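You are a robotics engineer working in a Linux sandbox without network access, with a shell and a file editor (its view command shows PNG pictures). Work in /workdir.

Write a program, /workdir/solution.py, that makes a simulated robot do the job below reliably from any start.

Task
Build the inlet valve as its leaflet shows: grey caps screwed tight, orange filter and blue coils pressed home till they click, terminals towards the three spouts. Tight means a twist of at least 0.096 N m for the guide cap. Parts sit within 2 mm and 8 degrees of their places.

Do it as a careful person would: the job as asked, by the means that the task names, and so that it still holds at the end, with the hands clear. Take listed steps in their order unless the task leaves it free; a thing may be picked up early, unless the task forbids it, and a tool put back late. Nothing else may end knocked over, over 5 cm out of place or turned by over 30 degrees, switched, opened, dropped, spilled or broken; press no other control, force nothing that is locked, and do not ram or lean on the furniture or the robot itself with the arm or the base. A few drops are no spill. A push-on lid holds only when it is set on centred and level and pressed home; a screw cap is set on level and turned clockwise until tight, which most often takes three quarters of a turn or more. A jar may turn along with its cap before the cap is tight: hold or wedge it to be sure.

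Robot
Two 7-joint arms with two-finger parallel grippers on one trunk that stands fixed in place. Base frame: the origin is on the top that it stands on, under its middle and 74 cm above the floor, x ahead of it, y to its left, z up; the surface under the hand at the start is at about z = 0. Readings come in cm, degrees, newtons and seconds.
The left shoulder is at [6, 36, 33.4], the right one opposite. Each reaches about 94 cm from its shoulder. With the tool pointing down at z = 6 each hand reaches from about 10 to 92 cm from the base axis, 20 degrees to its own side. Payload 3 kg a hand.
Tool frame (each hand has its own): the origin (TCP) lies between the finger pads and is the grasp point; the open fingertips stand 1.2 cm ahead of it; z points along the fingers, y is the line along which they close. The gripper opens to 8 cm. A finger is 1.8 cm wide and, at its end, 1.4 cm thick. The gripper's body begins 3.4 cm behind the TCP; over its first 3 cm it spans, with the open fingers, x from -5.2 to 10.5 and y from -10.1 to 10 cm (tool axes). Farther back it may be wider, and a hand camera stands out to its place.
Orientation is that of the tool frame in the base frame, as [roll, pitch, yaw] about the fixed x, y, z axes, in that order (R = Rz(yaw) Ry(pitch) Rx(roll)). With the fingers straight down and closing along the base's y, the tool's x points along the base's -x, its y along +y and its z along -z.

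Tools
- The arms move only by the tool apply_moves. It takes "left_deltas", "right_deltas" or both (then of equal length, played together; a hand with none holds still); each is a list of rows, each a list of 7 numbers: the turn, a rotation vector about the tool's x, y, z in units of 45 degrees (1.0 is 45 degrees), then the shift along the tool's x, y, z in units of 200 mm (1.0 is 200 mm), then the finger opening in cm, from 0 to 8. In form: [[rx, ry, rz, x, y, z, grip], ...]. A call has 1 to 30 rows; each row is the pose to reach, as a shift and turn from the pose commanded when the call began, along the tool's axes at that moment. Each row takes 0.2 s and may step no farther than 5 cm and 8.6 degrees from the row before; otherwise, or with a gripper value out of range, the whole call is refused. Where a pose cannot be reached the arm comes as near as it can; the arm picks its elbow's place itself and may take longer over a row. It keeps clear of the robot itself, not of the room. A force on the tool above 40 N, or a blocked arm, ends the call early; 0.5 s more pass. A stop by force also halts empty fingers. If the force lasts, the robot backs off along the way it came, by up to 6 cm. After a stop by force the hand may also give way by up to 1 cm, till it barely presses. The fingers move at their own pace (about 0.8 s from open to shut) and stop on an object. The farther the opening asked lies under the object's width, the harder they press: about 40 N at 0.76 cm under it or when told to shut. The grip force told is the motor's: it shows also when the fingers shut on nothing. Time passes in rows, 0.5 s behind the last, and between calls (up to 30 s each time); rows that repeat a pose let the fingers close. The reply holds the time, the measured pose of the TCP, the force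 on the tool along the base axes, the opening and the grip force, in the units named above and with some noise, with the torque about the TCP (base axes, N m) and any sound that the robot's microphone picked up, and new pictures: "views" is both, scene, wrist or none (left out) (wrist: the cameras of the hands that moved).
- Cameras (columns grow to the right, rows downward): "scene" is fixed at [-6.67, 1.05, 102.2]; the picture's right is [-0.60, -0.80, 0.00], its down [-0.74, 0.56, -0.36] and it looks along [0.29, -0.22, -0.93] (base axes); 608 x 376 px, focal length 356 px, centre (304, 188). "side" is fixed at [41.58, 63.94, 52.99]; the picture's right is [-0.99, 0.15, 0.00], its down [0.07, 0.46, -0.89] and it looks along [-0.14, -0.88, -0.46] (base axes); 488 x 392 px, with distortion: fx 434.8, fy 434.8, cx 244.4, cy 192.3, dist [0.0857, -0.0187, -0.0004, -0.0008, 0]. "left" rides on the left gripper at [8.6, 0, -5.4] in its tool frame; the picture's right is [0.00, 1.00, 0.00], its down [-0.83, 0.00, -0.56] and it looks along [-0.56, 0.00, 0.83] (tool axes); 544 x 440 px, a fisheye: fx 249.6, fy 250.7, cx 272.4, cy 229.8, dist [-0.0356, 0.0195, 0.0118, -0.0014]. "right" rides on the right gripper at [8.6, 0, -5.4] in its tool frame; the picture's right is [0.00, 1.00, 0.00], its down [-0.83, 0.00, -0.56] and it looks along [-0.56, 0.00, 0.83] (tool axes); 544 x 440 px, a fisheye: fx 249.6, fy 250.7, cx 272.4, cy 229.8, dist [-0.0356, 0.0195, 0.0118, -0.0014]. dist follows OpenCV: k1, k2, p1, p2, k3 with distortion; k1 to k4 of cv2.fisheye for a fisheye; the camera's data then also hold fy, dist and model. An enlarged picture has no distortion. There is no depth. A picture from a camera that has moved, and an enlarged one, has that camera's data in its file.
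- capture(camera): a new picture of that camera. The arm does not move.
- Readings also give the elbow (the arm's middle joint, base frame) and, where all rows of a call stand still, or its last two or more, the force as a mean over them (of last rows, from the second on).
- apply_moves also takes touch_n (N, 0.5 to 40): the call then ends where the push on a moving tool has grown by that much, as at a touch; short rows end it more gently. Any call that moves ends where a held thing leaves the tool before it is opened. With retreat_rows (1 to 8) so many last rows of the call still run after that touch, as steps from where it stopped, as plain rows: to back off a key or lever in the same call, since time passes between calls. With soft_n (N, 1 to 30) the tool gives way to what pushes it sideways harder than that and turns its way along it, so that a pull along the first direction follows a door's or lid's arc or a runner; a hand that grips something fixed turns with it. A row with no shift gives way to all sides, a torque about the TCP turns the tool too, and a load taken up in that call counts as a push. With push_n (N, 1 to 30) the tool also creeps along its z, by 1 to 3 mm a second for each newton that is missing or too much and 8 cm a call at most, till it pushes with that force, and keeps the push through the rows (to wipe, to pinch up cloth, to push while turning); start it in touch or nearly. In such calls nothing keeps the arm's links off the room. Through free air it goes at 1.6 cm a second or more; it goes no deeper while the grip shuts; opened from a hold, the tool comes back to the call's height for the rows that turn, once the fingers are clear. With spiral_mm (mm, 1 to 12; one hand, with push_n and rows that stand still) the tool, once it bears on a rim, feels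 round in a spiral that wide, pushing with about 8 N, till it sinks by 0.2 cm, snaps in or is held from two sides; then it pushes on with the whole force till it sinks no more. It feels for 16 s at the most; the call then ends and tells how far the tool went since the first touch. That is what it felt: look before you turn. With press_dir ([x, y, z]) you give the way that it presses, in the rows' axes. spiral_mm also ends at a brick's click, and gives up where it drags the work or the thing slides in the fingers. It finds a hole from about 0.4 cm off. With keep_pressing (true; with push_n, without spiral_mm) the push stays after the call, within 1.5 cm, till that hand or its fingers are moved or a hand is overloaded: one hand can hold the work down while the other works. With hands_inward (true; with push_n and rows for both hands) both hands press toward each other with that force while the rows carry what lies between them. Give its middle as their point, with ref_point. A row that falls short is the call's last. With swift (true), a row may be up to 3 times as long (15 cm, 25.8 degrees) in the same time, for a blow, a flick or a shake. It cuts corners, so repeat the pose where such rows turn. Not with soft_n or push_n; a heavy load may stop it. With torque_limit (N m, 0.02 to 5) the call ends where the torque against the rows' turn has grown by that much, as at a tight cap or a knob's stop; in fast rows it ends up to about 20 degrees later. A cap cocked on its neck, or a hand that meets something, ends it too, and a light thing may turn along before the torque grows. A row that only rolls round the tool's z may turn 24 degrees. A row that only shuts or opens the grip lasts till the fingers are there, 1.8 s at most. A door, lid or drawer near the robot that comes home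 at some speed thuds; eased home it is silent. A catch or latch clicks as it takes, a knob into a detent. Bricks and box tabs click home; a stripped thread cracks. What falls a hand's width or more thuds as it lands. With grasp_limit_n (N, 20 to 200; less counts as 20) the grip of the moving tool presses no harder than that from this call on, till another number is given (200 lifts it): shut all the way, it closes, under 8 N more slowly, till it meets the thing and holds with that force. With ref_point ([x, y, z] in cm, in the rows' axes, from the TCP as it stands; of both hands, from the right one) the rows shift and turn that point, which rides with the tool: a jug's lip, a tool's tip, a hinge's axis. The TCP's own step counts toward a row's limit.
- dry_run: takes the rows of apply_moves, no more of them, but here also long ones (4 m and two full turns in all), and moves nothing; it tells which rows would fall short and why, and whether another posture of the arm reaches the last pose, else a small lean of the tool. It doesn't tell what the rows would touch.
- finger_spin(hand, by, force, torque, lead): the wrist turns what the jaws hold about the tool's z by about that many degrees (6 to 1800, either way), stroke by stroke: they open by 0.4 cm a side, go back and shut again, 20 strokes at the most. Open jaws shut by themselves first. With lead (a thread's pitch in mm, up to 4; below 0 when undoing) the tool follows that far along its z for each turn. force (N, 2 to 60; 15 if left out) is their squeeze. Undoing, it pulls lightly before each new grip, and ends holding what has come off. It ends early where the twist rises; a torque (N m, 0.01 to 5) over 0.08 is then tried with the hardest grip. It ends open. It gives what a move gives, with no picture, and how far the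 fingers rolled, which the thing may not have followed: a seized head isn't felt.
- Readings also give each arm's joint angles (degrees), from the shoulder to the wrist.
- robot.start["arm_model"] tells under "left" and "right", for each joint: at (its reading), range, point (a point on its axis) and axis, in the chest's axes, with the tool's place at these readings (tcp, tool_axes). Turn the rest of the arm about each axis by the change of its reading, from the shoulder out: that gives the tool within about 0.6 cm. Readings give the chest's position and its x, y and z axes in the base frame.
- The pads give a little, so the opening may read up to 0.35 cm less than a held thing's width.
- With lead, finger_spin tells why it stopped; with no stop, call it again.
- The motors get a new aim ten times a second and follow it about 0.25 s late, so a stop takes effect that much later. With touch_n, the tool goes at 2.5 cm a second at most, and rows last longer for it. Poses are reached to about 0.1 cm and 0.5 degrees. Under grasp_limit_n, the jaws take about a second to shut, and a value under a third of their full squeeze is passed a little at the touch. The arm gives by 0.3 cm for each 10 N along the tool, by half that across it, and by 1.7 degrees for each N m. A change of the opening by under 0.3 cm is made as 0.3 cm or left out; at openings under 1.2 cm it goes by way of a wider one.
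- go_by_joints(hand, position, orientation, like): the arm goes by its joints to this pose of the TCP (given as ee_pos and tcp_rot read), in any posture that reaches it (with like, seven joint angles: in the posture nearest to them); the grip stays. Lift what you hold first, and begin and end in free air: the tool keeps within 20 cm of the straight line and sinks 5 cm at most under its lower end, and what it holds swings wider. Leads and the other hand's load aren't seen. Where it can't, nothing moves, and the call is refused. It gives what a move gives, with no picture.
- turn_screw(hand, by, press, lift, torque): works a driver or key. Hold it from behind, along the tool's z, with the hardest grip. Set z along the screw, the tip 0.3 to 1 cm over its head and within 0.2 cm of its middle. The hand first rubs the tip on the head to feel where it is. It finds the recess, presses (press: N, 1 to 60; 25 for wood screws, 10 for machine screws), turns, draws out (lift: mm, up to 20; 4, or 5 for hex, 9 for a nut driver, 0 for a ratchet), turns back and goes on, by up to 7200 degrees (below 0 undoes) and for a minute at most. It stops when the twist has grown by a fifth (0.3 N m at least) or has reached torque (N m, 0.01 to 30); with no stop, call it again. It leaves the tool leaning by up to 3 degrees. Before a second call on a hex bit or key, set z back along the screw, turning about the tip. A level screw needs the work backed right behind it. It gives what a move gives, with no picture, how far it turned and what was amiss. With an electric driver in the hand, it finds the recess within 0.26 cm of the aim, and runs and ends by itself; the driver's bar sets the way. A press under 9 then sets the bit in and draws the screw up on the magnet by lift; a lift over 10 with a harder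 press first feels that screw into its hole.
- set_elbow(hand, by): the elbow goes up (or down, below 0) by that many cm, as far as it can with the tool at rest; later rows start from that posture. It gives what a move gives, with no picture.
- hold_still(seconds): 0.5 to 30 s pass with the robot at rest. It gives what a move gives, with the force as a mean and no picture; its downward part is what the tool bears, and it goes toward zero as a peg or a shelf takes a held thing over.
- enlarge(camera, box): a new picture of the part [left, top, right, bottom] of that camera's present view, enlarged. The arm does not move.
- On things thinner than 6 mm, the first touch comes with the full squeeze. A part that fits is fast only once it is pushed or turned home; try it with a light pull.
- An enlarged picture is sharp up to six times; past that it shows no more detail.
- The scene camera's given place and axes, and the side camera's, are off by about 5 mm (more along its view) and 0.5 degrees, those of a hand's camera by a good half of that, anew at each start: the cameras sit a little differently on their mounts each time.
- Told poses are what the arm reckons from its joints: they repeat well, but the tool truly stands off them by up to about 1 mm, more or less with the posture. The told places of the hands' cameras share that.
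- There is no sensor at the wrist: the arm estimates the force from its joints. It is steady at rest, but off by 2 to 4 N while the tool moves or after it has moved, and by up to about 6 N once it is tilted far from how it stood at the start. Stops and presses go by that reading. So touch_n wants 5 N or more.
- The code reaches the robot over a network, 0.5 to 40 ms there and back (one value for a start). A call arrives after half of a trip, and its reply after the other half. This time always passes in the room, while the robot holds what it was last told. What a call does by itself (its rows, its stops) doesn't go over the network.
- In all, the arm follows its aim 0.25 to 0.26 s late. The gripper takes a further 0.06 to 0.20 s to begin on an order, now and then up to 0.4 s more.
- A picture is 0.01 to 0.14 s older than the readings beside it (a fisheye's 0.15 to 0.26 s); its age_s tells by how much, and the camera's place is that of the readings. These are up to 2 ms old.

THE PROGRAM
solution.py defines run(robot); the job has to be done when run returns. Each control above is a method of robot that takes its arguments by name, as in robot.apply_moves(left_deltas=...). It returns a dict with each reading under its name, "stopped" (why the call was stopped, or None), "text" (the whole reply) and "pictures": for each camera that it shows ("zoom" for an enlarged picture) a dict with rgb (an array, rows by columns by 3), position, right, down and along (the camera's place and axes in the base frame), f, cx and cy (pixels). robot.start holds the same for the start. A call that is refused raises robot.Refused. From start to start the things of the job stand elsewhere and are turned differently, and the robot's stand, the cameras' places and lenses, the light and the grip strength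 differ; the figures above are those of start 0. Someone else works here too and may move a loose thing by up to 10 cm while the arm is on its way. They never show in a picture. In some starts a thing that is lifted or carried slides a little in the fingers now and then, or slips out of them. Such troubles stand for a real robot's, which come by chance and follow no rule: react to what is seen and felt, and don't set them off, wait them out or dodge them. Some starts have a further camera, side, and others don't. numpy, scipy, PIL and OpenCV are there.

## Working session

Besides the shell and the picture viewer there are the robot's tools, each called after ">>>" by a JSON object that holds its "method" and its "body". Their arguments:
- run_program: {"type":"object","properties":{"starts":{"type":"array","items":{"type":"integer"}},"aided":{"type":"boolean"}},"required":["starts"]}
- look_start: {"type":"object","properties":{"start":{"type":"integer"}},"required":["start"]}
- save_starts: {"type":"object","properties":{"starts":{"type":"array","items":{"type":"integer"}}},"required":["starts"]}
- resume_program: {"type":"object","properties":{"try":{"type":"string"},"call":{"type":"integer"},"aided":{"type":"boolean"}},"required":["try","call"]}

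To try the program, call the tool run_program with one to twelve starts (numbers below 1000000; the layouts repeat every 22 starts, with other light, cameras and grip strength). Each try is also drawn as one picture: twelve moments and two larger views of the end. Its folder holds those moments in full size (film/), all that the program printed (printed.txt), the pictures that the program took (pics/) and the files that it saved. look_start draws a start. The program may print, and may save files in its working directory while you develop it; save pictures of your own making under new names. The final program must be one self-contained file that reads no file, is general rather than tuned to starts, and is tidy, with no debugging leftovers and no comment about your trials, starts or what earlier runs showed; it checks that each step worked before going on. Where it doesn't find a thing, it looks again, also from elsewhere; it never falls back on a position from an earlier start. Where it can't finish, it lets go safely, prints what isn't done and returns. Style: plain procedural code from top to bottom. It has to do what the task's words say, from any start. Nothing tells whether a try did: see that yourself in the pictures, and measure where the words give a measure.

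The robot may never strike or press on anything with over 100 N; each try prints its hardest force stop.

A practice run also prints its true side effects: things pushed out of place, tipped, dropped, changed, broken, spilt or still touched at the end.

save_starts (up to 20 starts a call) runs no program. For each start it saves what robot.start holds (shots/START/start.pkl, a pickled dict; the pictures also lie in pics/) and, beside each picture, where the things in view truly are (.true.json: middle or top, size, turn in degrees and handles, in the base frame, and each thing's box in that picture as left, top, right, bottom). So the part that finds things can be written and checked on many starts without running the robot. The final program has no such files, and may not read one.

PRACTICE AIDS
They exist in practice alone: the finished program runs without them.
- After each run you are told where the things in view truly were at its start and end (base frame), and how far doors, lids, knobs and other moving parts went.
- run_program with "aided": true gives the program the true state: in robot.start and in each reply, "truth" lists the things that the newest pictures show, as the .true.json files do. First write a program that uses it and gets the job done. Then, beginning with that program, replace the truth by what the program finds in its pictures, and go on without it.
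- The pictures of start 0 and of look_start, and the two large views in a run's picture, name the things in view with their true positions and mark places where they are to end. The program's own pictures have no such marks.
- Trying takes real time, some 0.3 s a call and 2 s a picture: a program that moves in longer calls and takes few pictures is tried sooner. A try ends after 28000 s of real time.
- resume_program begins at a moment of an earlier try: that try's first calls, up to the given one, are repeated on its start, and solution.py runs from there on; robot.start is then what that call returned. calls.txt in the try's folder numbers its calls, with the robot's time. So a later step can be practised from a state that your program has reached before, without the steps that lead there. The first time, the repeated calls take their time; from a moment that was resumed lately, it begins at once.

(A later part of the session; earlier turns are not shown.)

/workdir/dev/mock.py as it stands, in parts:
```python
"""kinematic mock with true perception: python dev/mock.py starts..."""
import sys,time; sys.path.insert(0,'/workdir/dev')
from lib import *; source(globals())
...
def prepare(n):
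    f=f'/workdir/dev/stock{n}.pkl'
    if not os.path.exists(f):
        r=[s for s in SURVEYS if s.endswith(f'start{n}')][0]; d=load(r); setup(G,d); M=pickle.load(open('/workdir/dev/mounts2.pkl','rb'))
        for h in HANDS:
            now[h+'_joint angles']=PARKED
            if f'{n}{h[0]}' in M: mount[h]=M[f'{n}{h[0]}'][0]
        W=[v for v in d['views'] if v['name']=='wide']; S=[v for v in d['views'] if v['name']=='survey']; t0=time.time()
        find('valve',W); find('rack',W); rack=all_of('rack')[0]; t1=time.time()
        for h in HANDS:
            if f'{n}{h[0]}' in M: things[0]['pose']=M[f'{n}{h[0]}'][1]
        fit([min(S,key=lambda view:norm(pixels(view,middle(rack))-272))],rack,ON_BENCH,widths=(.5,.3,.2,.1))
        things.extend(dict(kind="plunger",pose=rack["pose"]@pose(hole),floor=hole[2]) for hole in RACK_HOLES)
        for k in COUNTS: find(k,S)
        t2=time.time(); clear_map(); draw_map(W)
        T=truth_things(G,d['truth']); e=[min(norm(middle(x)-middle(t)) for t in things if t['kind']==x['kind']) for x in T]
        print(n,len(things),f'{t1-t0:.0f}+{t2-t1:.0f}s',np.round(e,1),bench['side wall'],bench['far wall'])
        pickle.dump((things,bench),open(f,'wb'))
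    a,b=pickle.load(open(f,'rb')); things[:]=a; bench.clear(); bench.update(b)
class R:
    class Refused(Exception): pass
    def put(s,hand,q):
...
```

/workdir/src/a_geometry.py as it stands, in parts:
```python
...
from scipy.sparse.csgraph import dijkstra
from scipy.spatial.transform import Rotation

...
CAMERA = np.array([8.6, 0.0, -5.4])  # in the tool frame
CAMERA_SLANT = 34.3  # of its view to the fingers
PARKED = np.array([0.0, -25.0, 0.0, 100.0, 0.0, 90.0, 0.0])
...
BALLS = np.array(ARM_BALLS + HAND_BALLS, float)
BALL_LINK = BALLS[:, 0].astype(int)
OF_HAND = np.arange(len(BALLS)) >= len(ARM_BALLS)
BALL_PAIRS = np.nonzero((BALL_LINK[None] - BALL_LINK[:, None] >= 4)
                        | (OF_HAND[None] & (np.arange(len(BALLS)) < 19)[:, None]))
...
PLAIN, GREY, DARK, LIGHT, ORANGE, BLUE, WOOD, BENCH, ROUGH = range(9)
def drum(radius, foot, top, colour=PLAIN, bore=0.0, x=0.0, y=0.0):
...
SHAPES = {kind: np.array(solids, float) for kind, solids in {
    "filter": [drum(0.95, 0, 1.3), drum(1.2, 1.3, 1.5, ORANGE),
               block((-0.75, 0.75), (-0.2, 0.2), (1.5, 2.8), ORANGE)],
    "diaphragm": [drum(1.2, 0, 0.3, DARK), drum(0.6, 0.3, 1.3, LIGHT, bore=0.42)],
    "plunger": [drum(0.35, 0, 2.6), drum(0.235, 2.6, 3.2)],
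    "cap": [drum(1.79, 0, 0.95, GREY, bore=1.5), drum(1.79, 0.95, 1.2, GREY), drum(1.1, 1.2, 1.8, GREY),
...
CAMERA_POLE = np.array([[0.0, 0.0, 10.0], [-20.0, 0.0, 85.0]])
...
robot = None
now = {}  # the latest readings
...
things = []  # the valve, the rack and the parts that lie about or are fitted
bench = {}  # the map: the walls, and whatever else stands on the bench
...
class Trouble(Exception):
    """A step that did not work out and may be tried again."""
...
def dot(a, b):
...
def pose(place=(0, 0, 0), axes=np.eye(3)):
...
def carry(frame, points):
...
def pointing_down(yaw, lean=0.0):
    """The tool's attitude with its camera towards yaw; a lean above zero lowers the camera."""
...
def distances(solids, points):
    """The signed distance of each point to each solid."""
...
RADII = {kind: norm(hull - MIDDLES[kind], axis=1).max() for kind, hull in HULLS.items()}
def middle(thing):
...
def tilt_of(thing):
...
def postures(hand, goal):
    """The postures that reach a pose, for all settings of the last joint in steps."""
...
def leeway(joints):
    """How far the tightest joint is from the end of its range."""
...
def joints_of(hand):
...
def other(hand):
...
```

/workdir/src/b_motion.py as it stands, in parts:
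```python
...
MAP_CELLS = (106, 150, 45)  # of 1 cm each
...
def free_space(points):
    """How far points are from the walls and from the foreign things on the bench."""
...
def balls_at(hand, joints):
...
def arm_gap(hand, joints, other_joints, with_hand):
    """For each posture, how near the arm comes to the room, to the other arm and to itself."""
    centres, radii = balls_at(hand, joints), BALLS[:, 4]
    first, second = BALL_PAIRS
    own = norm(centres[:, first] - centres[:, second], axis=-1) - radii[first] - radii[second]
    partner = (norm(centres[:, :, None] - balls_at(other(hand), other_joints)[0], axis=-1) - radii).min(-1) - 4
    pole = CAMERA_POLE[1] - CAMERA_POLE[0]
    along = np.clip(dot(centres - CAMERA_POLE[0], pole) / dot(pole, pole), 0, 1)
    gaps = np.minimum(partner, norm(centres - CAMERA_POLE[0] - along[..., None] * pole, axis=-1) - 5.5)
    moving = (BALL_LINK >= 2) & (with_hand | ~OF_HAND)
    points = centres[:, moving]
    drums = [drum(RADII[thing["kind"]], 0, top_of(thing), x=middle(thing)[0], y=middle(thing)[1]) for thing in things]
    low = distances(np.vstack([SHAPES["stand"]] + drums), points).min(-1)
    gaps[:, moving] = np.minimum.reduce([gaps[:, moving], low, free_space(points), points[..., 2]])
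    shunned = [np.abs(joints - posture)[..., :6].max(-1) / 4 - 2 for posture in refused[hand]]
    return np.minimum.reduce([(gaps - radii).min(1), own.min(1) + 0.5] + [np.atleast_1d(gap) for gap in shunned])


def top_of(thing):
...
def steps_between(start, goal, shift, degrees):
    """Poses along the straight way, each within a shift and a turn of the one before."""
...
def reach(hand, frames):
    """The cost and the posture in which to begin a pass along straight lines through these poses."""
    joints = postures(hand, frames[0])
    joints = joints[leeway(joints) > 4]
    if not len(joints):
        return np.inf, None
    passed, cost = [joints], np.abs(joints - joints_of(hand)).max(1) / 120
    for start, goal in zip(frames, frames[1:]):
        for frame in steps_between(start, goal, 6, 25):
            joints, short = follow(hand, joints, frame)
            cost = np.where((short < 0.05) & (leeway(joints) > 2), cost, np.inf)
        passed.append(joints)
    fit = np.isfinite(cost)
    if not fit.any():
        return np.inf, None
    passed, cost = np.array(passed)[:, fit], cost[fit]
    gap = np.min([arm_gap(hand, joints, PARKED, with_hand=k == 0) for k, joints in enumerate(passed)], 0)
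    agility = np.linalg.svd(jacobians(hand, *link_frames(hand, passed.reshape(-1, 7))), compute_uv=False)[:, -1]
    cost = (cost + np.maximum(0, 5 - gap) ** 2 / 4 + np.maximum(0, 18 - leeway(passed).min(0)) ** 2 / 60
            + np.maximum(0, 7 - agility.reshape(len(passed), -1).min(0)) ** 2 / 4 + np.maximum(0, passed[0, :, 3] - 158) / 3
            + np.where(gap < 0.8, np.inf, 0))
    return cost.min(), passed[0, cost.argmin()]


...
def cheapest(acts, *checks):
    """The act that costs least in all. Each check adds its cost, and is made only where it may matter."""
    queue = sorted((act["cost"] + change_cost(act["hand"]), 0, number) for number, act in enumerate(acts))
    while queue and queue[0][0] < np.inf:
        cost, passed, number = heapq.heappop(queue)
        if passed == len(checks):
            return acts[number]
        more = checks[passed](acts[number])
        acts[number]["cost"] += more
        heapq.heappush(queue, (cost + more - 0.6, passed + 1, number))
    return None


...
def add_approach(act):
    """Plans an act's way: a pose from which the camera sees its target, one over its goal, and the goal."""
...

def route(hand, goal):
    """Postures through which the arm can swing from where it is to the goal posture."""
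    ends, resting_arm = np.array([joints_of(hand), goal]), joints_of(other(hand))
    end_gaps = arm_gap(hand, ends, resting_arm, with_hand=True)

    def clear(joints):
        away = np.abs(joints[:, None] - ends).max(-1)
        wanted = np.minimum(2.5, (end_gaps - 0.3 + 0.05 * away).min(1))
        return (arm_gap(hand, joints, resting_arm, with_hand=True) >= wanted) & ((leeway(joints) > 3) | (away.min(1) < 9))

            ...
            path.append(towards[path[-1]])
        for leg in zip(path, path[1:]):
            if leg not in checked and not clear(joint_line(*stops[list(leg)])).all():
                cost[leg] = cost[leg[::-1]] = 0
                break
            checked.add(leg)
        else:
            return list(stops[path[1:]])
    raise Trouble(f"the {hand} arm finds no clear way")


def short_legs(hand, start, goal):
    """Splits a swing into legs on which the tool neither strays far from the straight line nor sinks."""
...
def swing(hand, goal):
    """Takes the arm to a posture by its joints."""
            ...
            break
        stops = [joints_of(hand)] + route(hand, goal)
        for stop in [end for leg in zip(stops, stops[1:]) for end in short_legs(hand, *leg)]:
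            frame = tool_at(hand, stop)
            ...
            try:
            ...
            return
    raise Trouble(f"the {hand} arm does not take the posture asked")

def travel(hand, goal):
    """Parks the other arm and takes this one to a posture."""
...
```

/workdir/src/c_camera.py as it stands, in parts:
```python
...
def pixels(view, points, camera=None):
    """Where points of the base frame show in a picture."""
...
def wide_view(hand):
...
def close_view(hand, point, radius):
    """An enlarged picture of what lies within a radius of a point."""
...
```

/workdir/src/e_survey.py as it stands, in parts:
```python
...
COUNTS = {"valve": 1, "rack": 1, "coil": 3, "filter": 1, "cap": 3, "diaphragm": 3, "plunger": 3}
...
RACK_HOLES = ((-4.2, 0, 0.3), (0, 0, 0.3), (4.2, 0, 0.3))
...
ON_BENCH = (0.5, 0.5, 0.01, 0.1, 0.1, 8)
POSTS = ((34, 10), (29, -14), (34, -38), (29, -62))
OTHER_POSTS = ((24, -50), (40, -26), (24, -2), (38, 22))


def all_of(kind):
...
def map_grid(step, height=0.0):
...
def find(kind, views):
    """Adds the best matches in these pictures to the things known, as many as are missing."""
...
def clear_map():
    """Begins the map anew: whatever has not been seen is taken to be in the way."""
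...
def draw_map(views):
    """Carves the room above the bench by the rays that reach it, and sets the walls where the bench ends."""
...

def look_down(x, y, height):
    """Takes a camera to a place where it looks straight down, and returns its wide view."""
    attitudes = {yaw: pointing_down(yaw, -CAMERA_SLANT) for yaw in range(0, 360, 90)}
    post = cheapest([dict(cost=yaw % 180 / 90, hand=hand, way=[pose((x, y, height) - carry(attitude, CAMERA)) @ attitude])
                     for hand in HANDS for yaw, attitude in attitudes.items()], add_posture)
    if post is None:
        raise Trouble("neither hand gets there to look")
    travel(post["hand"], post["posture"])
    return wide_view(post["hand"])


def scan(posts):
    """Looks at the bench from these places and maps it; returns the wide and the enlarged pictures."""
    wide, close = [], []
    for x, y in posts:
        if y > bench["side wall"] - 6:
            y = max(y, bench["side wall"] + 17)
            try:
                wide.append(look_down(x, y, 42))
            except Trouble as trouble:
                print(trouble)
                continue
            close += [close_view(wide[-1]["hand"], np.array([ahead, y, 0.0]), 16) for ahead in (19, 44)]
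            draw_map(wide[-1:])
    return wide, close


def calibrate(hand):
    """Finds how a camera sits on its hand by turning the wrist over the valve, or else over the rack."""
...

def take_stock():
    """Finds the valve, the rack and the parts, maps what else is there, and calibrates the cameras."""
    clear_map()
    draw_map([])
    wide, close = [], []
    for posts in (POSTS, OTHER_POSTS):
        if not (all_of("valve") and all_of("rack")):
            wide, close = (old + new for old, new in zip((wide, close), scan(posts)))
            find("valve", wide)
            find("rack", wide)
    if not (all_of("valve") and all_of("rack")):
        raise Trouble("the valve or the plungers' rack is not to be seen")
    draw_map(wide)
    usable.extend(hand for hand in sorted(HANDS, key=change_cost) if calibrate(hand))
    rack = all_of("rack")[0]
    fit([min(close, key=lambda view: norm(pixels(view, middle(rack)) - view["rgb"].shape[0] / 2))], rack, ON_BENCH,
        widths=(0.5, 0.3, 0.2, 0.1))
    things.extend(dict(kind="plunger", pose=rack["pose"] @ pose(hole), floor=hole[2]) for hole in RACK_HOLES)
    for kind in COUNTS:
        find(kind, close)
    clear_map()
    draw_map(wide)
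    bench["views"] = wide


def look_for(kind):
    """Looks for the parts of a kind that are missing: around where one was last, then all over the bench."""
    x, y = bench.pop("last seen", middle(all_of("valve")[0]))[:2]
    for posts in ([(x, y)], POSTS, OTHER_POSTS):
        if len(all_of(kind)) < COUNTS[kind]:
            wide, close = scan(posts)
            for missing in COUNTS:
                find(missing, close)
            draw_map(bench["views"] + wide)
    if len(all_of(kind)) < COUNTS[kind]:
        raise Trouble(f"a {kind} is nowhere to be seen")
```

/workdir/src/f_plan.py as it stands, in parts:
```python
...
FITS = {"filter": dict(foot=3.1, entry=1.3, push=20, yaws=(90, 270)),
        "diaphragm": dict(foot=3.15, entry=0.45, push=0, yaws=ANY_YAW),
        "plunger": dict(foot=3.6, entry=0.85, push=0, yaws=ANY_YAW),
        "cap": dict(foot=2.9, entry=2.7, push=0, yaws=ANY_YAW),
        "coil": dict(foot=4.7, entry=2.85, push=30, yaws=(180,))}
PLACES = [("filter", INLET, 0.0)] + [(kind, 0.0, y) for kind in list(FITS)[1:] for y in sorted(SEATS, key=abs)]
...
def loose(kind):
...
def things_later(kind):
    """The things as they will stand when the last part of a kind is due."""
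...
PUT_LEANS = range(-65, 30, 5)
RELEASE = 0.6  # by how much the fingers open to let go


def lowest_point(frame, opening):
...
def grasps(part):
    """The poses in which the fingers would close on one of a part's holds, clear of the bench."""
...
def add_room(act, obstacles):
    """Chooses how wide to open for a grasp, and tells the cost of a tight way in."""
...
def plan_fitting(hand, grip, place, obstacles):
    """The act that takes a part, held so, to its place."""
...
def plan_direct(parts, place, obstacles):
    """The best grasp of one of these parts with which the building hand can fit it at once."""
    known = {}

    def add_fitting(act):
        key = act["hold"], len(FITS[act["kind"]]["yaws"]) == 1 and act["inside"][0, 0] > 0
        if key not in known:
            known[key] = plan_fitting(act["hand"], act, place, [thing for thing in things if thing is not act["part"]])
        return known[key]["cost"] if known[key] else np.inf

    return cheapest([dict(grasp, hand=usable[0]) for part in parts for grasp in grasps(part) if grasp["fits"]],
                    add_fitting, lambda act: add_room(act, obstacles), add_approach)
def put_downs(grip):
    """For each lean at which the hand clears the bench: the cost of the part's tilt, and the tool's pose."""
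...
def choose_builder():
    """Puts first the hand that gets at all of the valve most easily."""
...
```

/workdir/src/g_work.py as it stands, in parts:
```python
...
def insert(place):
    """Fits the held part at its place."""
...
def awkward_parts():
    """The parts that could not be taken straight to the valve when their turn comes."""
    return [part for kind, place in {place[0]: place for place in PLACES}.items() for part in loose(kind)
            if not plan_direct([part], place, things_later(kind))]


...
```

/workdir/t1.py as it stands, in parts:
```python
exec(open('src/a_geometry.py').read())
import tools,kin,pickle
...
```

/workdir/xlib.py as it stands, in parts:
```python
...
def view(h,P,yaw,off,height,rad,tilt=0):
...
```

View /workdir/v/a.png

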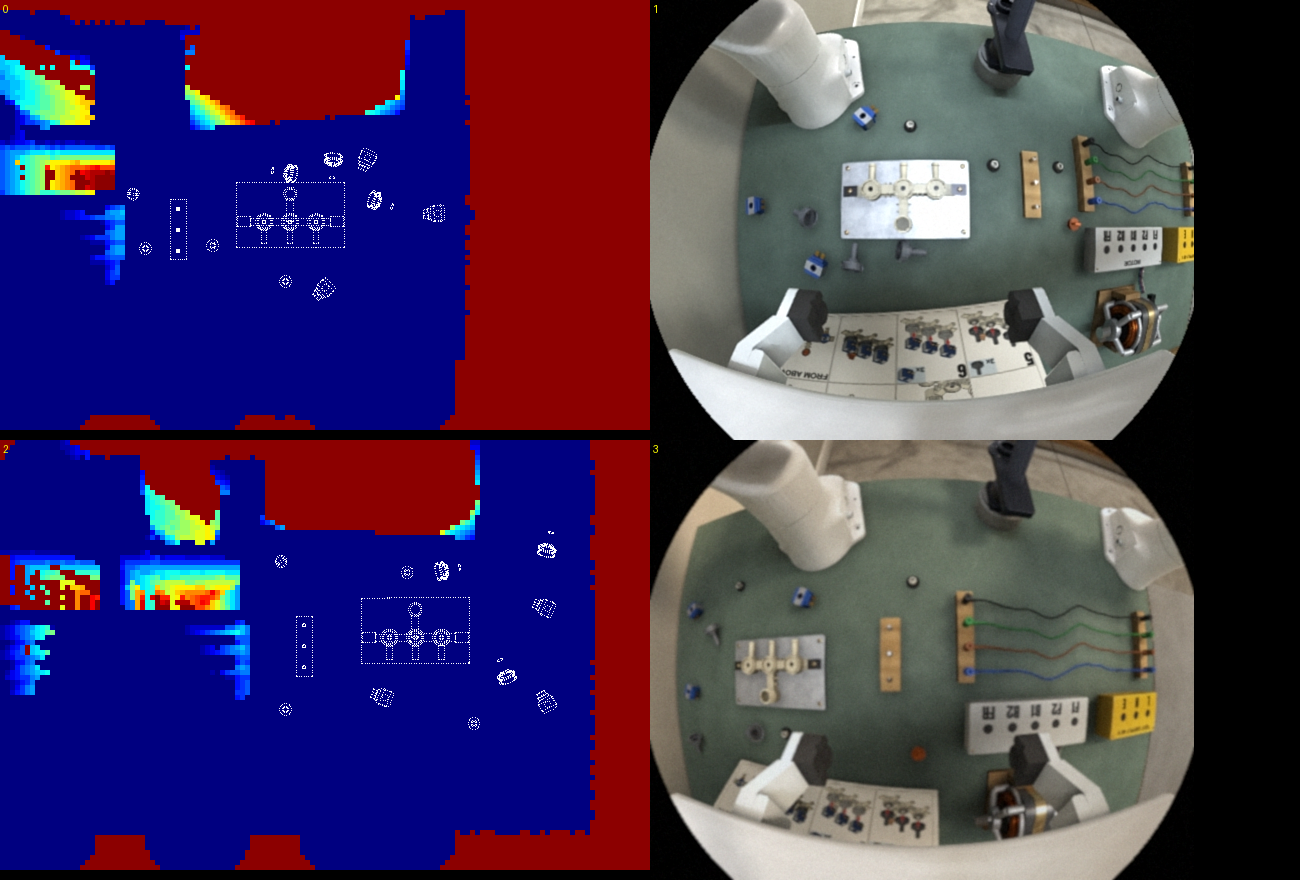

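```bash
cd /workdir && python - <<'E'
def sub(f,a,b):
    s=open(f).read(); assert s.count(a)==1,(f,a,s.count(a)); open(f,'w').write(s.replace(a,b))
f='src/a_geometry.py'
sub(f,'from scipy.spatial.transform','from scipy.spatial.distance import cdist\nfrom scipy.spatial.transform')
f='src/b_motion.py'
sub(f,'''    partner = (norm(centres[:, :, None] - balls_at(other(hand), other_joints)[0], axis=-1) - radii).min(-1) - 4
''','''    partner = cdist(centres.reshape(-1, 3), balls_at(other(hand), other_joints)[0]) - radii
    partner = partner.min(-1).reshape(centres.shape[:2]) - 4
''')
sub(f,'''    drums = [drum(RADII[thing["kind"]], 0, top_of(thing), x=middle(thing)[0], y=middle(thing)[1]) for thing in things]
    low = distances(np.vstack([SHAPES["stand"]] + drums), points).min(-1)
    gaps[:, moving] = np.minimum.reduce([gaps[:, moving], low, free_space(points), points[..., 2]])
''','''    drums = [drum(RADII[thing["kind"]], 0, top_of(thing), PLAIN, 0, *middle(thing)[:2]) for thing in things]
    room, low = np.minimum(free_space(points), points[..., 2]), points[..., 2] < 24
    room[low] = np.minimum(room[low], distances(np.vstack([SHAPES["stand"]] + drums), points[low]).min(-1))
    gaps[:, moving] = np.minimum(gaps[:, moving], room)
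''')
sub(f,'''    joints = joints[leeway(joints) > 4]
    if not len(joints):
        return np.inf, None
''','''    joints = joints[leeway(joints) > 4]
    if not len(joints):
        return np.inf, None
    joints = joints[::1 + len(joints) // 30]
''')
sub(f,'steps_between(start, goal, 6, 25)','steps_between(start, goal, 8, 25)')
sub(f,'''def route(hand, goal):
    """Postures through which the arm can swing from where it is to the goal posture."""''','''def route(hand, goal, margin):
    """Postures through which the arm can swing from where it is to the goal posture, or None."""''')
sub(f,'np.minimum(2.5, (end_gaps','np.minimum(margin, (end_gaps')
sub(f,'''    raise Trouble(f"the {hand} arm finds no clear way")
''','''    return None
''')
sub(f,'''        stops = [joints_of(hand)] + route(hand, goal)
        for stop in [end for leg in zip(stops, stops[1:]) for end in short_legs(hand, *leg)]:''','''        stops = route(hand, goal, 2.5) or route(hand, goal, 1.2) or route(hand, goal, 0.5)
        if stops is None:
            break
        for stop in [end for leg in zip([joints_of(hand)] + stops, stops) for end in short_legs(hand, *leg)]:''')
sub(f,'''arm does not take the posture asked")''','''arm finds no way to the posture planned")''')
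f='src/e_survey.py'
sub(f,'''OTHER_POSTS = ((24, -50), (40, -26), (24, -2), (38, 22))
''','''OTHER_POSTS = ((24, -50), (40, -26), (24, -2), (38, 22))
OUTLOOKS = ((54, -48, 0), (54, -18, 0), (54, 12, 0), (34, 30, 90))  # x, y and yaw of a tool that looks back aslant
''')
sub(f,'''def look_down(x, y, height):
    """Takes a camera to a place where it looks straight down, and returns its wide view."""
    attitudes = {yaw: pointing_down(yaw, -CAMERA_SLANT) for yaw in range(0, 360, 90)}
    post = cheapest([dict(cost=yaw % 180 / 90, hand=hand, way=[pose((x, y, height) - carry(attitude, CAMERA)) @ attitude])
                     for hand in HANDS for yaw, attitude in attitudes.items()], add_posture)
    if post is None:
        raise Trouble("neither hand gets there to look")
    travel(post["hand"], post["posture"])
    return wide_view(post["hand"])
''','''def look_from(frames):
    """Takes a hand to one of these poses, the earlier the better, and maps what it sees; None if it can't."""
    post = cheapest([dict(cost=number // 2, hand=hand, way=[frame])
                     for hand in usable or HANDS for number, frame in enumerate(frames)], add_posture)
    if post is None:
        return None
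    try:
        travel(post["hand"], post["posture"])
    except Trouble as trouble:
        print(trouble)
        return None
    bench["views"].append(wide_view(post["hand"]))
    draw_map(bench["views"][-1:])
    return post["hand"]
''')
s=open(f).read(); i=s.index('def scan(posts)'); j=s.index('def calibrate')
s=s[:i]+'''def scan(posts):
    """Looks straight down at the bench from over these places, and returns the enlarged pictures."""
    attitudes = [pointing_down(yaw, -CAMERA_SLANT) for yaw in (0, 180, 90, 270)]
    views = []
    for x, y in posts:
        if y > bench["side wall"] - 6:
            y = max(y, bench["side wall"] + 17)
            hand = look_from([pose((x, y, 42) - carry(attitude, CAMERA)) @ attitude for attitude in attitudes])
            if hand:
                views += [close_view(hand, np.array([x + ahead, y, 0.0]), 16) for ahead in (-12, 12)]
    return views


'''+s[j:]
i=s.index('def take_stock')
s=s[:i]+'''def take_stock():
    """Finds the valve, the rack and the parts, maps what else is there, and calibrates the cameras."""
    bench["views"], views = [], []
    clear_map()
    draw_map([])
    for posts in (POSTS, OTHER_POSTS):
        if not (all_of("valve") and all_of("rack")):
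            views += scan(posts)
            find("valve", bench["views"])
            find("rack", bench["views"])
    if not (all_of("valve") and all_of("rack")):
        raise Trouble("the valve or the plungers' rack is not to be seen")
    draw_map(bench["views"])
    for x, y, yaw in OUTLOOKS:
        look_from([pose((x - back, max(y, bench["side wall"] + 15), 40)) @ pointing_down(yaw) for back in (0, 2, 4, 6, 8)])
    usable.extend([hand for hand in sorted(HANDS, key=change_cost) if calibrate(hand)])
    rack = all_of("rack")[0]
    fit([min(views, key=lambda view: norm(pixels(view, middle(rack)) - view["rgb"].shape[0] / 2))], rack, ON_BENCH,
        widths=(0.5, 0.3, 0.2, 0.1))
    things.extend(dict(kind="plunger", pose=rack["pose"] @ pose(hole), floor=hole[2]) for hole in RACK_HOLES)
    for kind in COUNTS:
        find(kind, views)
    clear_map()
    draw_map(bench["views"])


def look_for(kind):
    """Looks for the parts of a kind that are missing: around where one was last, then all over the bench."""
    for posts in ([bench.pop("last seen", middle(all_of("valve")[0]))[:2]], POSTS, OTHER_POSTS):
        if len(all_of(kind)) < COUNTS[kind]:
            views = scan(posts)
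            for missing in COUNTS:
                find(missing, views)
            draw_map(bench["views"])
    if len(all_of(kind)) < COUNTS[kind]:
        raise Trouble(f"a {kind} is nowhere to be seen")
'''
open(f,'w').write(s)
f='src/g_work.py'
sub(f,'''    return [part for kind, place in {place[0]: place for place in PLACES}.items() for part in loose(kind)
            if not plan_direct([part], place, things_later(kind))]
''','''    for kind, place in {place[0]: place for place in PLACES}.items():
        for part in loose(kind):
            part["ready"] = part.get("ready") or bool(plan_direct([part], place, things_later(kind)))
    return [part for kind in FITS for part in loose(kind) if not part["ready"]]
''')
f='src/f_plan.py'
sub(f,'''    known = {}

    def add_fitting(act):
        key = act["hold"], len(FITS[act["kind"]]["yaws"]) == 1 and act["inside"][0, 0] > 0
        if key not in known:
            known[key] = plan_fitting(act["hand"], act, place, [thing for thing in things if thing is not act["part"]])
        return known[key]["cost"] if known[key] else np.inf
''','''    def add_fitting(act):
        key = place, act["hold"], len(FITS[act["kind"]]["yaws"]) == 1 and act["inside"][0, 0] > 0
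        if key not in fitting_costs:
            fitting = plan_fitting(act["hand"], act, place, all_of("valve"))
            fitting_costs[key] = fitting["cost"] / 2 if fitting else np.inf
        return fitting_costs[key]
''')
sub(f,'''RELEASE = 0.6  # by how much the fingers open to let go
''','''RELEASE = 0.6  # by how much the fingers open to let go
fitting_costs = {}  # for each place and hold, what it costs the building hand to get there
''')
f='dev/mock.py'
sub(f,'''things[:]=a; bench.clear(); bench.update(b)
''','''things[:]=a; bench.clear(); bench.update(b); fitting_costs.clear()
    if 'real' not in bench:
        H=bench['heights']; D=ndimage.distance_transform_edt(H>0); g=map_grid(1); ry=all_of('rack')[0]['pose'][1,3]
        H=np.where(g[...,1]>ry+6,np.minimum(H,5+1.8*D),np.minimum(H,1+3.5*D)); bench["distance"]=ndimage.distance_transform_edt(H[...,None]<=np.arange(MAP_CELLS[2]))-.5
''')
E
export OMP_NUM_THREADS=1 OPENBLAS_NUM_THREADS=1; (timeout 550 python -m cProfile -o /tmp/p0 dev/mock.py 0 2 > /tmp/m0.txt 2>&1 & timeout 550 python dev/mock.py 1 3 > /tmp/m1.txt 2>&1; wait); cat /tmp/m0.txt /tmp/m1.txt | cut -c1-900; python -c "
import pstats; pstats.Stats('/tmp/p0').sort_stats('cumtime').print_stats('src',22)" | tail -25 | cut -c1-130
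```

```text
# 0 left [ 26. -19.]: diaL3*(1.2,-20) >[ 13 -10]t0c3 diaL4*(1.2,-20) >[37  0]t0c4 filL4*(2.4,-30) >[15 -4]t0c5 coiL8*(3.24,-40) >[27 -2]t5c8 capL13*(1.15,-0) >[ 11 -16]t55c24 capL4*(1.15,-20) >[41  8]t20c10 capL14*(1.15,-10) >[ 37 -44]t65c26 capL7*(1.15,-30) >[13  4]t35c14 filL3 diaL1 diaL2 diaL1 pluL2 pluL2 pluL1 capL2 capL4 there is no way to take a cap
| legs 50 184s 9
# 2 left [ 31. -23.]: coiL3*(3.24,-10) the left arm finds no way to the posture planned
| legs 0 51s 0
# 1 right [ 31. -44.]: filR3*(2.4,-0) >[ 43 -26]t0c4 coiR3*(3.24,-30) >[ 33 -62]t0c5 capR7*(1.15,20) >[ 11 -64]t25c11 filR3 diaR6 diaR14 diaR14 pluR6 pluR9 pluR15 capR9 there is no way to take a cap
| legs 39 144s 8
# 3 left [ 31. -33.]: diaL2*(1.2,-10) >[ 15 -10]t0c4 coiR4*(3.24,-10) >[47 -6]t0c5 coiR4*(3.24,-20) >[ 33 -18]t0c5 capL10*(1.15,20) >[ 21 -18]t35c10 filL2 diaL1 diaL2 there is no way to take a diaphragm
| legs 26 118s 3
   ncalls  tottime  percall  cumtime  percall filename:lineno(function)
        2    0.001    0.000  229.528  114.764 /workdir/src/g_work.py:213(build)
       36    0.001    0.000  229.524    6.376 /workdir/src/g_work.py:184(next_step)
  172/120    0.190    0.001  179.364    1.495 /workdir/src/b_motion.py:120(cheapest)
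     1347    0.301    0.000  145.300    0.108 /workdir/src/b_motion.py:138(add_approach)
     5315    2.074    0.000  142.465    0.027 /workdir/src/b_motion.py:90(reach)
        8    0.001    0.000  117.900   14.737 /workdir/src/g_work.py:81(set_down)
        8    0.061    0.008  115.884   14.486 /workdir/src/f_plan.py:155(plan_put_down)
    17250    7.770    0.000   81.564    0.005 /workdir/src/a_geometry.py:303(follow)
    17685   11.816    0.001   70.669    0.004 /workdir/src/b_motion.py:24(arm_gap)
   126288   32.327    0.000   58.085    0.000 /workdir/src/a_geometry.py:238(link_frames)
       18    0.011    0.001   48.442    2.691 /workdir/src/g_work.py:27(take)
       35    0.000    0.000   46.027    1.315 /workdir/src/b_motion.py:291(travel)
       35    0.014    0.000   46.025    1.315 /workdir/src/b_motion.py:263(swing)
       37    3.413    0.092   45.896    1.240 /workdir/src/b_motion.py:161(route)
       11    0.014    0.001   40.841    3.713 /workdir/src/f_plan.py:125(plan_fetch)
      107    0.030    0.000   40.635    0.380 /workdir/src/f_plan.py:103(plan_direct)
     5198    0.387    0.000   27.356    0.005 /workdir/src/b_motion.py:166(clear)
       50    0.002    0.000   22.657    0.453 /workdir/src/f_plan.py:164(add_prospect)
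    35370    1.958    0.000   19.951    0.001 /workdir/src/b_motion.py:19(balls_at)
     7668    0.491    0.000   19.451    0.003 /workdir/src/b_motion.py:68(hand_gap)
    70967   15.344    0.000   15.376    0.000 /workdir/src/a_geometry.py:170(distances)
       10    0.002    0.000   13.225    1.322 /workdir/src/g_work.py:176(awkward_parts)
```

```bash
cd /workdir && cat > dev/diag.py <<'E'
import sys; sys.path.insert(0,'/workdir/dev')
from mock import *
import mock; g=mock.G
for n in sys.argv[1:]:
    prepare(n); robot=R(); usable[:]=HANDS
    for h in HANDS: now.update(robot.put(h,PARKED))
    choose_builder(); print('#',n,usable[0],things[0]['pose'][:2,3].round(),'wall',bench['side wall'])
    for kind in FITS:
        for part in loose(kind):
            place=next(p for p in PLACES if p[0]==kind); later=things_later(kind)
            a=plan_direct([part],place,later)
            if a: continue
            A=list(grasps(part)); D=[a for a in A if a['fits']]; ok=[a for a in D if add_room(a,later)<np.inf]
            print(f"  {kind} {middle(part)[:2].round(1)} t{tilt_of(part):.0f} yaw{np.degrees(np.arctan2(*part['pose'][1::-1,2 if tilt_of(part)>20 else 0])):.0f} direct {len(D)} room {len(ok)}",end=' ')
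            for h in HANDS: print(h[0],round(min([add_approach(dict(a,hand=h)) for a in ok[::max(1,len(ok)//6)]],default=np.inf),1),end=' ')
            if tilt_of(part)>20:
                for a in A:
                    p=min((c for c,_ in put_downs(a)),default=np.inf)
                    if p<6: r=add_room(a,things); print(f"[w{a['width']:.0f} l{np.degrees(np.arcsin(-a['goal'][2,0])):.0f} p{p:.1f} r{r:.1f}",*([round(add_approach(dict(a,hand=h)),1) for h in HANDS] if r<99 else []),end=']')
            print()
E
export OMP_NUM_THREADS=1 OPENBLAS_NUM_THREADS=1; (timeout 550 python dev/diag.py 0 2 > /tmp/m0.txt 2>&1 & timeout 550 python dev/diag.py 1 3 > /tmp/m1.txt 2>&1; wait); cat /tmp/m0.txt /tmp/m1.txt | cut -c1-300
```

```text
# 0 left [ 26. -19.] wall -55.0
  filter [31.7 12.9] t0 yaw85 direct 4 room 0 l inf r inf 
  diaphragm [20.8 10.4] t0 yaw0 direct 24 room 0 l inf r inf 
  diaphragm [ 14.2 -17.6] t0 yaw-0 direct 24 room 24 l inf r inf 
  cap [ 29.9 -36.8] t110 yaw-109 direct 0 room 0 l inf r inf [w1 l10 p3.5 r2.0 inf inf][w1 l20 p2.5 rinf][w1 l25 p2.0 rinf][w4 l25 p3.5 rinf]
  cap [ 37.1 -27.1] t110 yaw176 direct 0 room 0 l inf r inf [w1 l10 p3.5 rinf][w1 l20 p2.5 rinf][w1 l25 p2.0 rinf][w4 l25 p3.5 rinf]
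  cap [ 36.  -17.2] t110 yaw80 direct 0 room 0 l inf r inf [w1 l10 p3.5 rinf][w1 l20 p2.5 rinf][w1 l25 p2.0 rinf][w4 l25 p3.5 rinf]
  coil [ 12.5 -25.1] t0 yaw133 direct 2 room 0 l inf r inf 
  coil [ 27.8 -47.3] t0 yaw94 direct 2 room 1 l inf r inf 
# 2 left [ 31. -23.] wall -60.0
  cap [ 15.6 -18.4] t110 yaw117 direct 0 room 0 l inf r inf [w1 l10 p3.5 r0.0 5.8 11.0][w1 l20 p2.5 r0.0 5.1 inf][w1 l25 p2.0 r0.0 3.8 13.2][w4 l25 p3.5 r0.0 6.4 inf]
  cap [ 12.2 -49.4] t111 yaw-149 direct 0 room 0 l inf r inf [w1 l10 p3.6 rinf][w1 l20 p2.6 rinf][w1 l25 p2.1 rinf][w4 l25 p3.6 rinf]
  cap [ 36.8 -47.2] t110 yaw1 direct 0 room 0 l inf r inf [w1 l10 p3.5 r0.0 inf 4.8][w1 l20 p2.5 rinf][w1 l25 p2.0 rinf][w4 l25 p3.5 r0.0 inf 4.6]
  coil [ 32.6 -40.8] t0 yaw-68 direct 2 room 1 l inf r 12.2 
  coil [ 21.7 -34.9] t0 yaw143 direct 2 room 0 l inf r inf 
# 1 right [ 31. -44.] wall -80.0
  filter [ 46.2 -16.7] t0 yaw135 direct 4 room 0 l inf r inf 
  cap [ 44.6 -50.3] t111 yaw-79 direct 0 room 0 l inf r inf [w1 l10 p3.6 rinf][w1 l20 p2.6 rinf][w1 l25 p2.1 rinf][w4 l25 p3.6 rinf]
  cap [ 49.8 -70.2] t111 yaw-14 direct 0 room 0 l inf r inf [w1 l10 p3.6 rinf][w1 l20 p2.6 rinf][w1 l25 p2.1 rinf][w4 l25 p3.6 rinf]
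  cap [ 24.5 -61.3] t110 yaw22 direct 0 room 0 l inf r inf [w1 l10 p3.5 r0.0 inf 3.2][w1 l20 p2.5 r0.0 inf 2.9][w1 l25 p2.0 r0.2 inf 3.3][w4 l25 p3.5 r0.0 inf 3.3]
  coil [ 18.2 -69.6] t0 yaw30 direct 2 room 0 l inf r inf 
  coil [ 19.2 -36.9] t0 yaw70 direct 2 room 0 l inf r inf 
# 3 left [ 31. -33.] wall -70.0
  diaphragm [ 15.8 -17.7] t0 yaw-0 direct 24 room 24 l inf r 10.5 
  diaphragm [ 18.7 -32.7] t0 yaw-0 direct 24 room 3 l inf r inf 
  cap [ 47.4 -61.7] t111 yaw16 direct 0 room 0 l inf r inf [w1 l10 p3.6 rinf][w1 l20 p2.6 rinf][w1 l25 p2.1 rinf][w4 l25 p3.6 rinf]
  cap [ 17.4 -42.8] t110 yaw-81 direct 0 room 0 l inf r inf [w1 l10 p3.5 r3.0 inf inf][w1 l20 p2.5 r0.0 inf inf][w1 l25 p2.0 r0.0 inf inf][w4 l25 p3.5 rinf]
  cap [ 43.4 -27.7] t110 yaw124 direct 0 room 0 l inf r inf [w1 l10 p3.5 rinf][w1 l20 p2.5 r2.9 2.9 4.6][w1 l25 p2.0 rinf][w4 l25 p3.5 rinf]
  coil [ 25.6 -57.1] t0 yaw-153 direct 2 room 2 l inf r 6.2 
  coil [ 44.  -52.2] t0 yaw-97 direct 2 room 0 l inf r inf 
  coil [ 44.5 -38.6] t0 yaw-14 direct 2 room 1 l inf r 3.0 
```

```bash
cd /workdir && cat > dev/why.py <<'E'
import sys; sys.path.insert(0,'/workdir/dev')
from mock import *
def parts_gap(hand,q):
    c=balls_at(hand,q); r=BALLS[:,4]; f,s=BALL_PAIRS
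    own=(norm(c[:,f]-c[:,s],axis=-1)-r[f]-r[s]).min(1)+.5
    par=((cdist(c.reshape(-1,3),balls_at(other(hand),PARKED)[0])-r).min(-1).reshape(c.shape[:2])-4-r).min(1)
    pole=CAMERA_POLE[1]-CAMERA_POLE[0]; al=np.clip(dot(c-CAMERA_POLE[0],pole)/dot(pole,pole),0,1); po=(norm(c-CAMERA_POLE[0]-al[...,None]*pole,axis=-1)-5.5-r).min(1)
    m=(BALL_LINK>=2)&~OF_HAND; fs=(free_space(c)-r)[:,m].min(1); st=(distances(SHAPES['stand'],c).min(-1)-r)[:,m].min(1)
    return np.c_[own,par,po,fs,st]
def why(n,x,y,hand,z=2,lean=0):
    prepare(n); best=None
    for yaw in range(0,360,30):
        for zz in (z,):
            q=postures(hand,pose((x,y,zz))@pointing_down(yaw,lean)); q=q[leeway(q)>2]
            if len(q):
                g=parts_gap(hand,q); k=g.min(1).argmax()
                if best is None or g[k].min()>best[0].min(): best=g[k],q[k].round(),yaw
    print(n,x,y,hand,z,'own,partner,pole,map,stand',best)
robot=R()
for h in HANDS: now.update(robot.put(h,PARKED))
print(balls_at('right',PARKED)[0][[0,4,8,12,16,20,22,25,-1]].round())
for a in [(0,14.2,-17.6,'left'),(0,14.2,-17.6,'left',14),(0,14.2,-17.6,'right'),(0,29.9,-36.8,'left'),(0,27.8,-47.3,'left'),(0,27.8,-47.3,'right'),(3,18.7,-32.7,'left'),(3,18.7,-32.7,'right'),(3,17.4,-42.8,'left'),(3,17.4,-42.8,'right'),(2,12.2,-49.4,'right'),(2,12.2,-49.4,'right',2,-30)]: why(*a)
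E
python dev/why.py
```

```text
[[  6. -43.  33.]
 [  6. -33.  33.]
 [ -5. -36.  58.]
 [  0. -38.  66.]
 [ 14. -36.  78.]
 [ 35. -32.  83.]
 [ 35. -36.  83.]
 [ 45. -36.  79.]
 [ 49. -36.  65.]]
0 14.2 -17.6 left 2 own,partner,pole,map,stand (array([19.35,  0.98, 11.37, 19.53,  4.9 ]), array([ 36.,  45.,  42., 122., -55.,  35., -92.]), 330)
0 14.2 -17.6 left 14 own,partner,pole,map,stand (array([21.77, -0.76,  8.45, 24.75, 14.42]), array([-141.,  -22., -138.,  128.,  -24.,   38., -202.]), 240)
0 14.2 -17.6 right 2 own,partner,pole,map,stand (array([ 9.88, 33.06,  9.15, 18.03,  8.81]), array([  50.,   18.,   -1.,  162., -139.,   -1.,  -82.]), 90)
0 29.9 -36.8 left 2 own,partner,pole,map,stand (array([17.64,  9.03, 11.87,  9.5 , 12.68]), array([ 57.,  68.,  25.,  61., -28.,  56., -97.]), 0)
0 27.8 -47.3 left 2 own,partner,pole,map,stand None
0 27.8 -47.3 right 2 own,partner,pole,map,stand (array([ 9.59, 43.03, 19.85,  2.9 , 10.04]), array([ 36.,  22., -39., 166., 101.,  14., -12.]), 90)
3 18.7 -32.7 left 2 own,partner,pole,map,stand (array([19.12, -1.62, 13.13, 23.01,  1.99]), array([-124.,  -57., -151.,   86.,  -34.,   46.,  -82.]), 0)
3 18.7 -32.7 right 2 own,partner,pole,map,stand (array([ 2.35, 38.14, 20.  , 19.97,  1.99]), array([  39.,   15.,   -9.,  170.,  158.,    6., -157.]), 210)
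3 17.4 -42.8 left 2 own,partner,pole,map,stand (array([15.79, -2.68,  4.37, 14.01,  2.14]), array([  66.,   87.,   52.,   34.,  -55.,   72., -117.]), 330)
3 17.4 -42.8 right 2 own,partner,pole,map,stand (array([ 3.03, 44.71, 24.27, 10.64,  2.14]), array([ -50.,   16.,    6.,  169., -162.,    5.,  -32.]), 330)
2 12.2 -49.4 right 2 own,partner,pole,map,stand (array([ 2.49, 42.32, 20.86, -1.93,  3.6 ]), array([-17.,  16., -22., 172., 139.,   9., -87.]), 90)
2 12.2 -49.4 right 2 own,partner,pole,map,stand (array([ 2.02, 42.02, 19.68,  5.76,  0.64]), array([   4.,   32.,   -2.,  172.,  101.,  -13., -127.]), 210)
```

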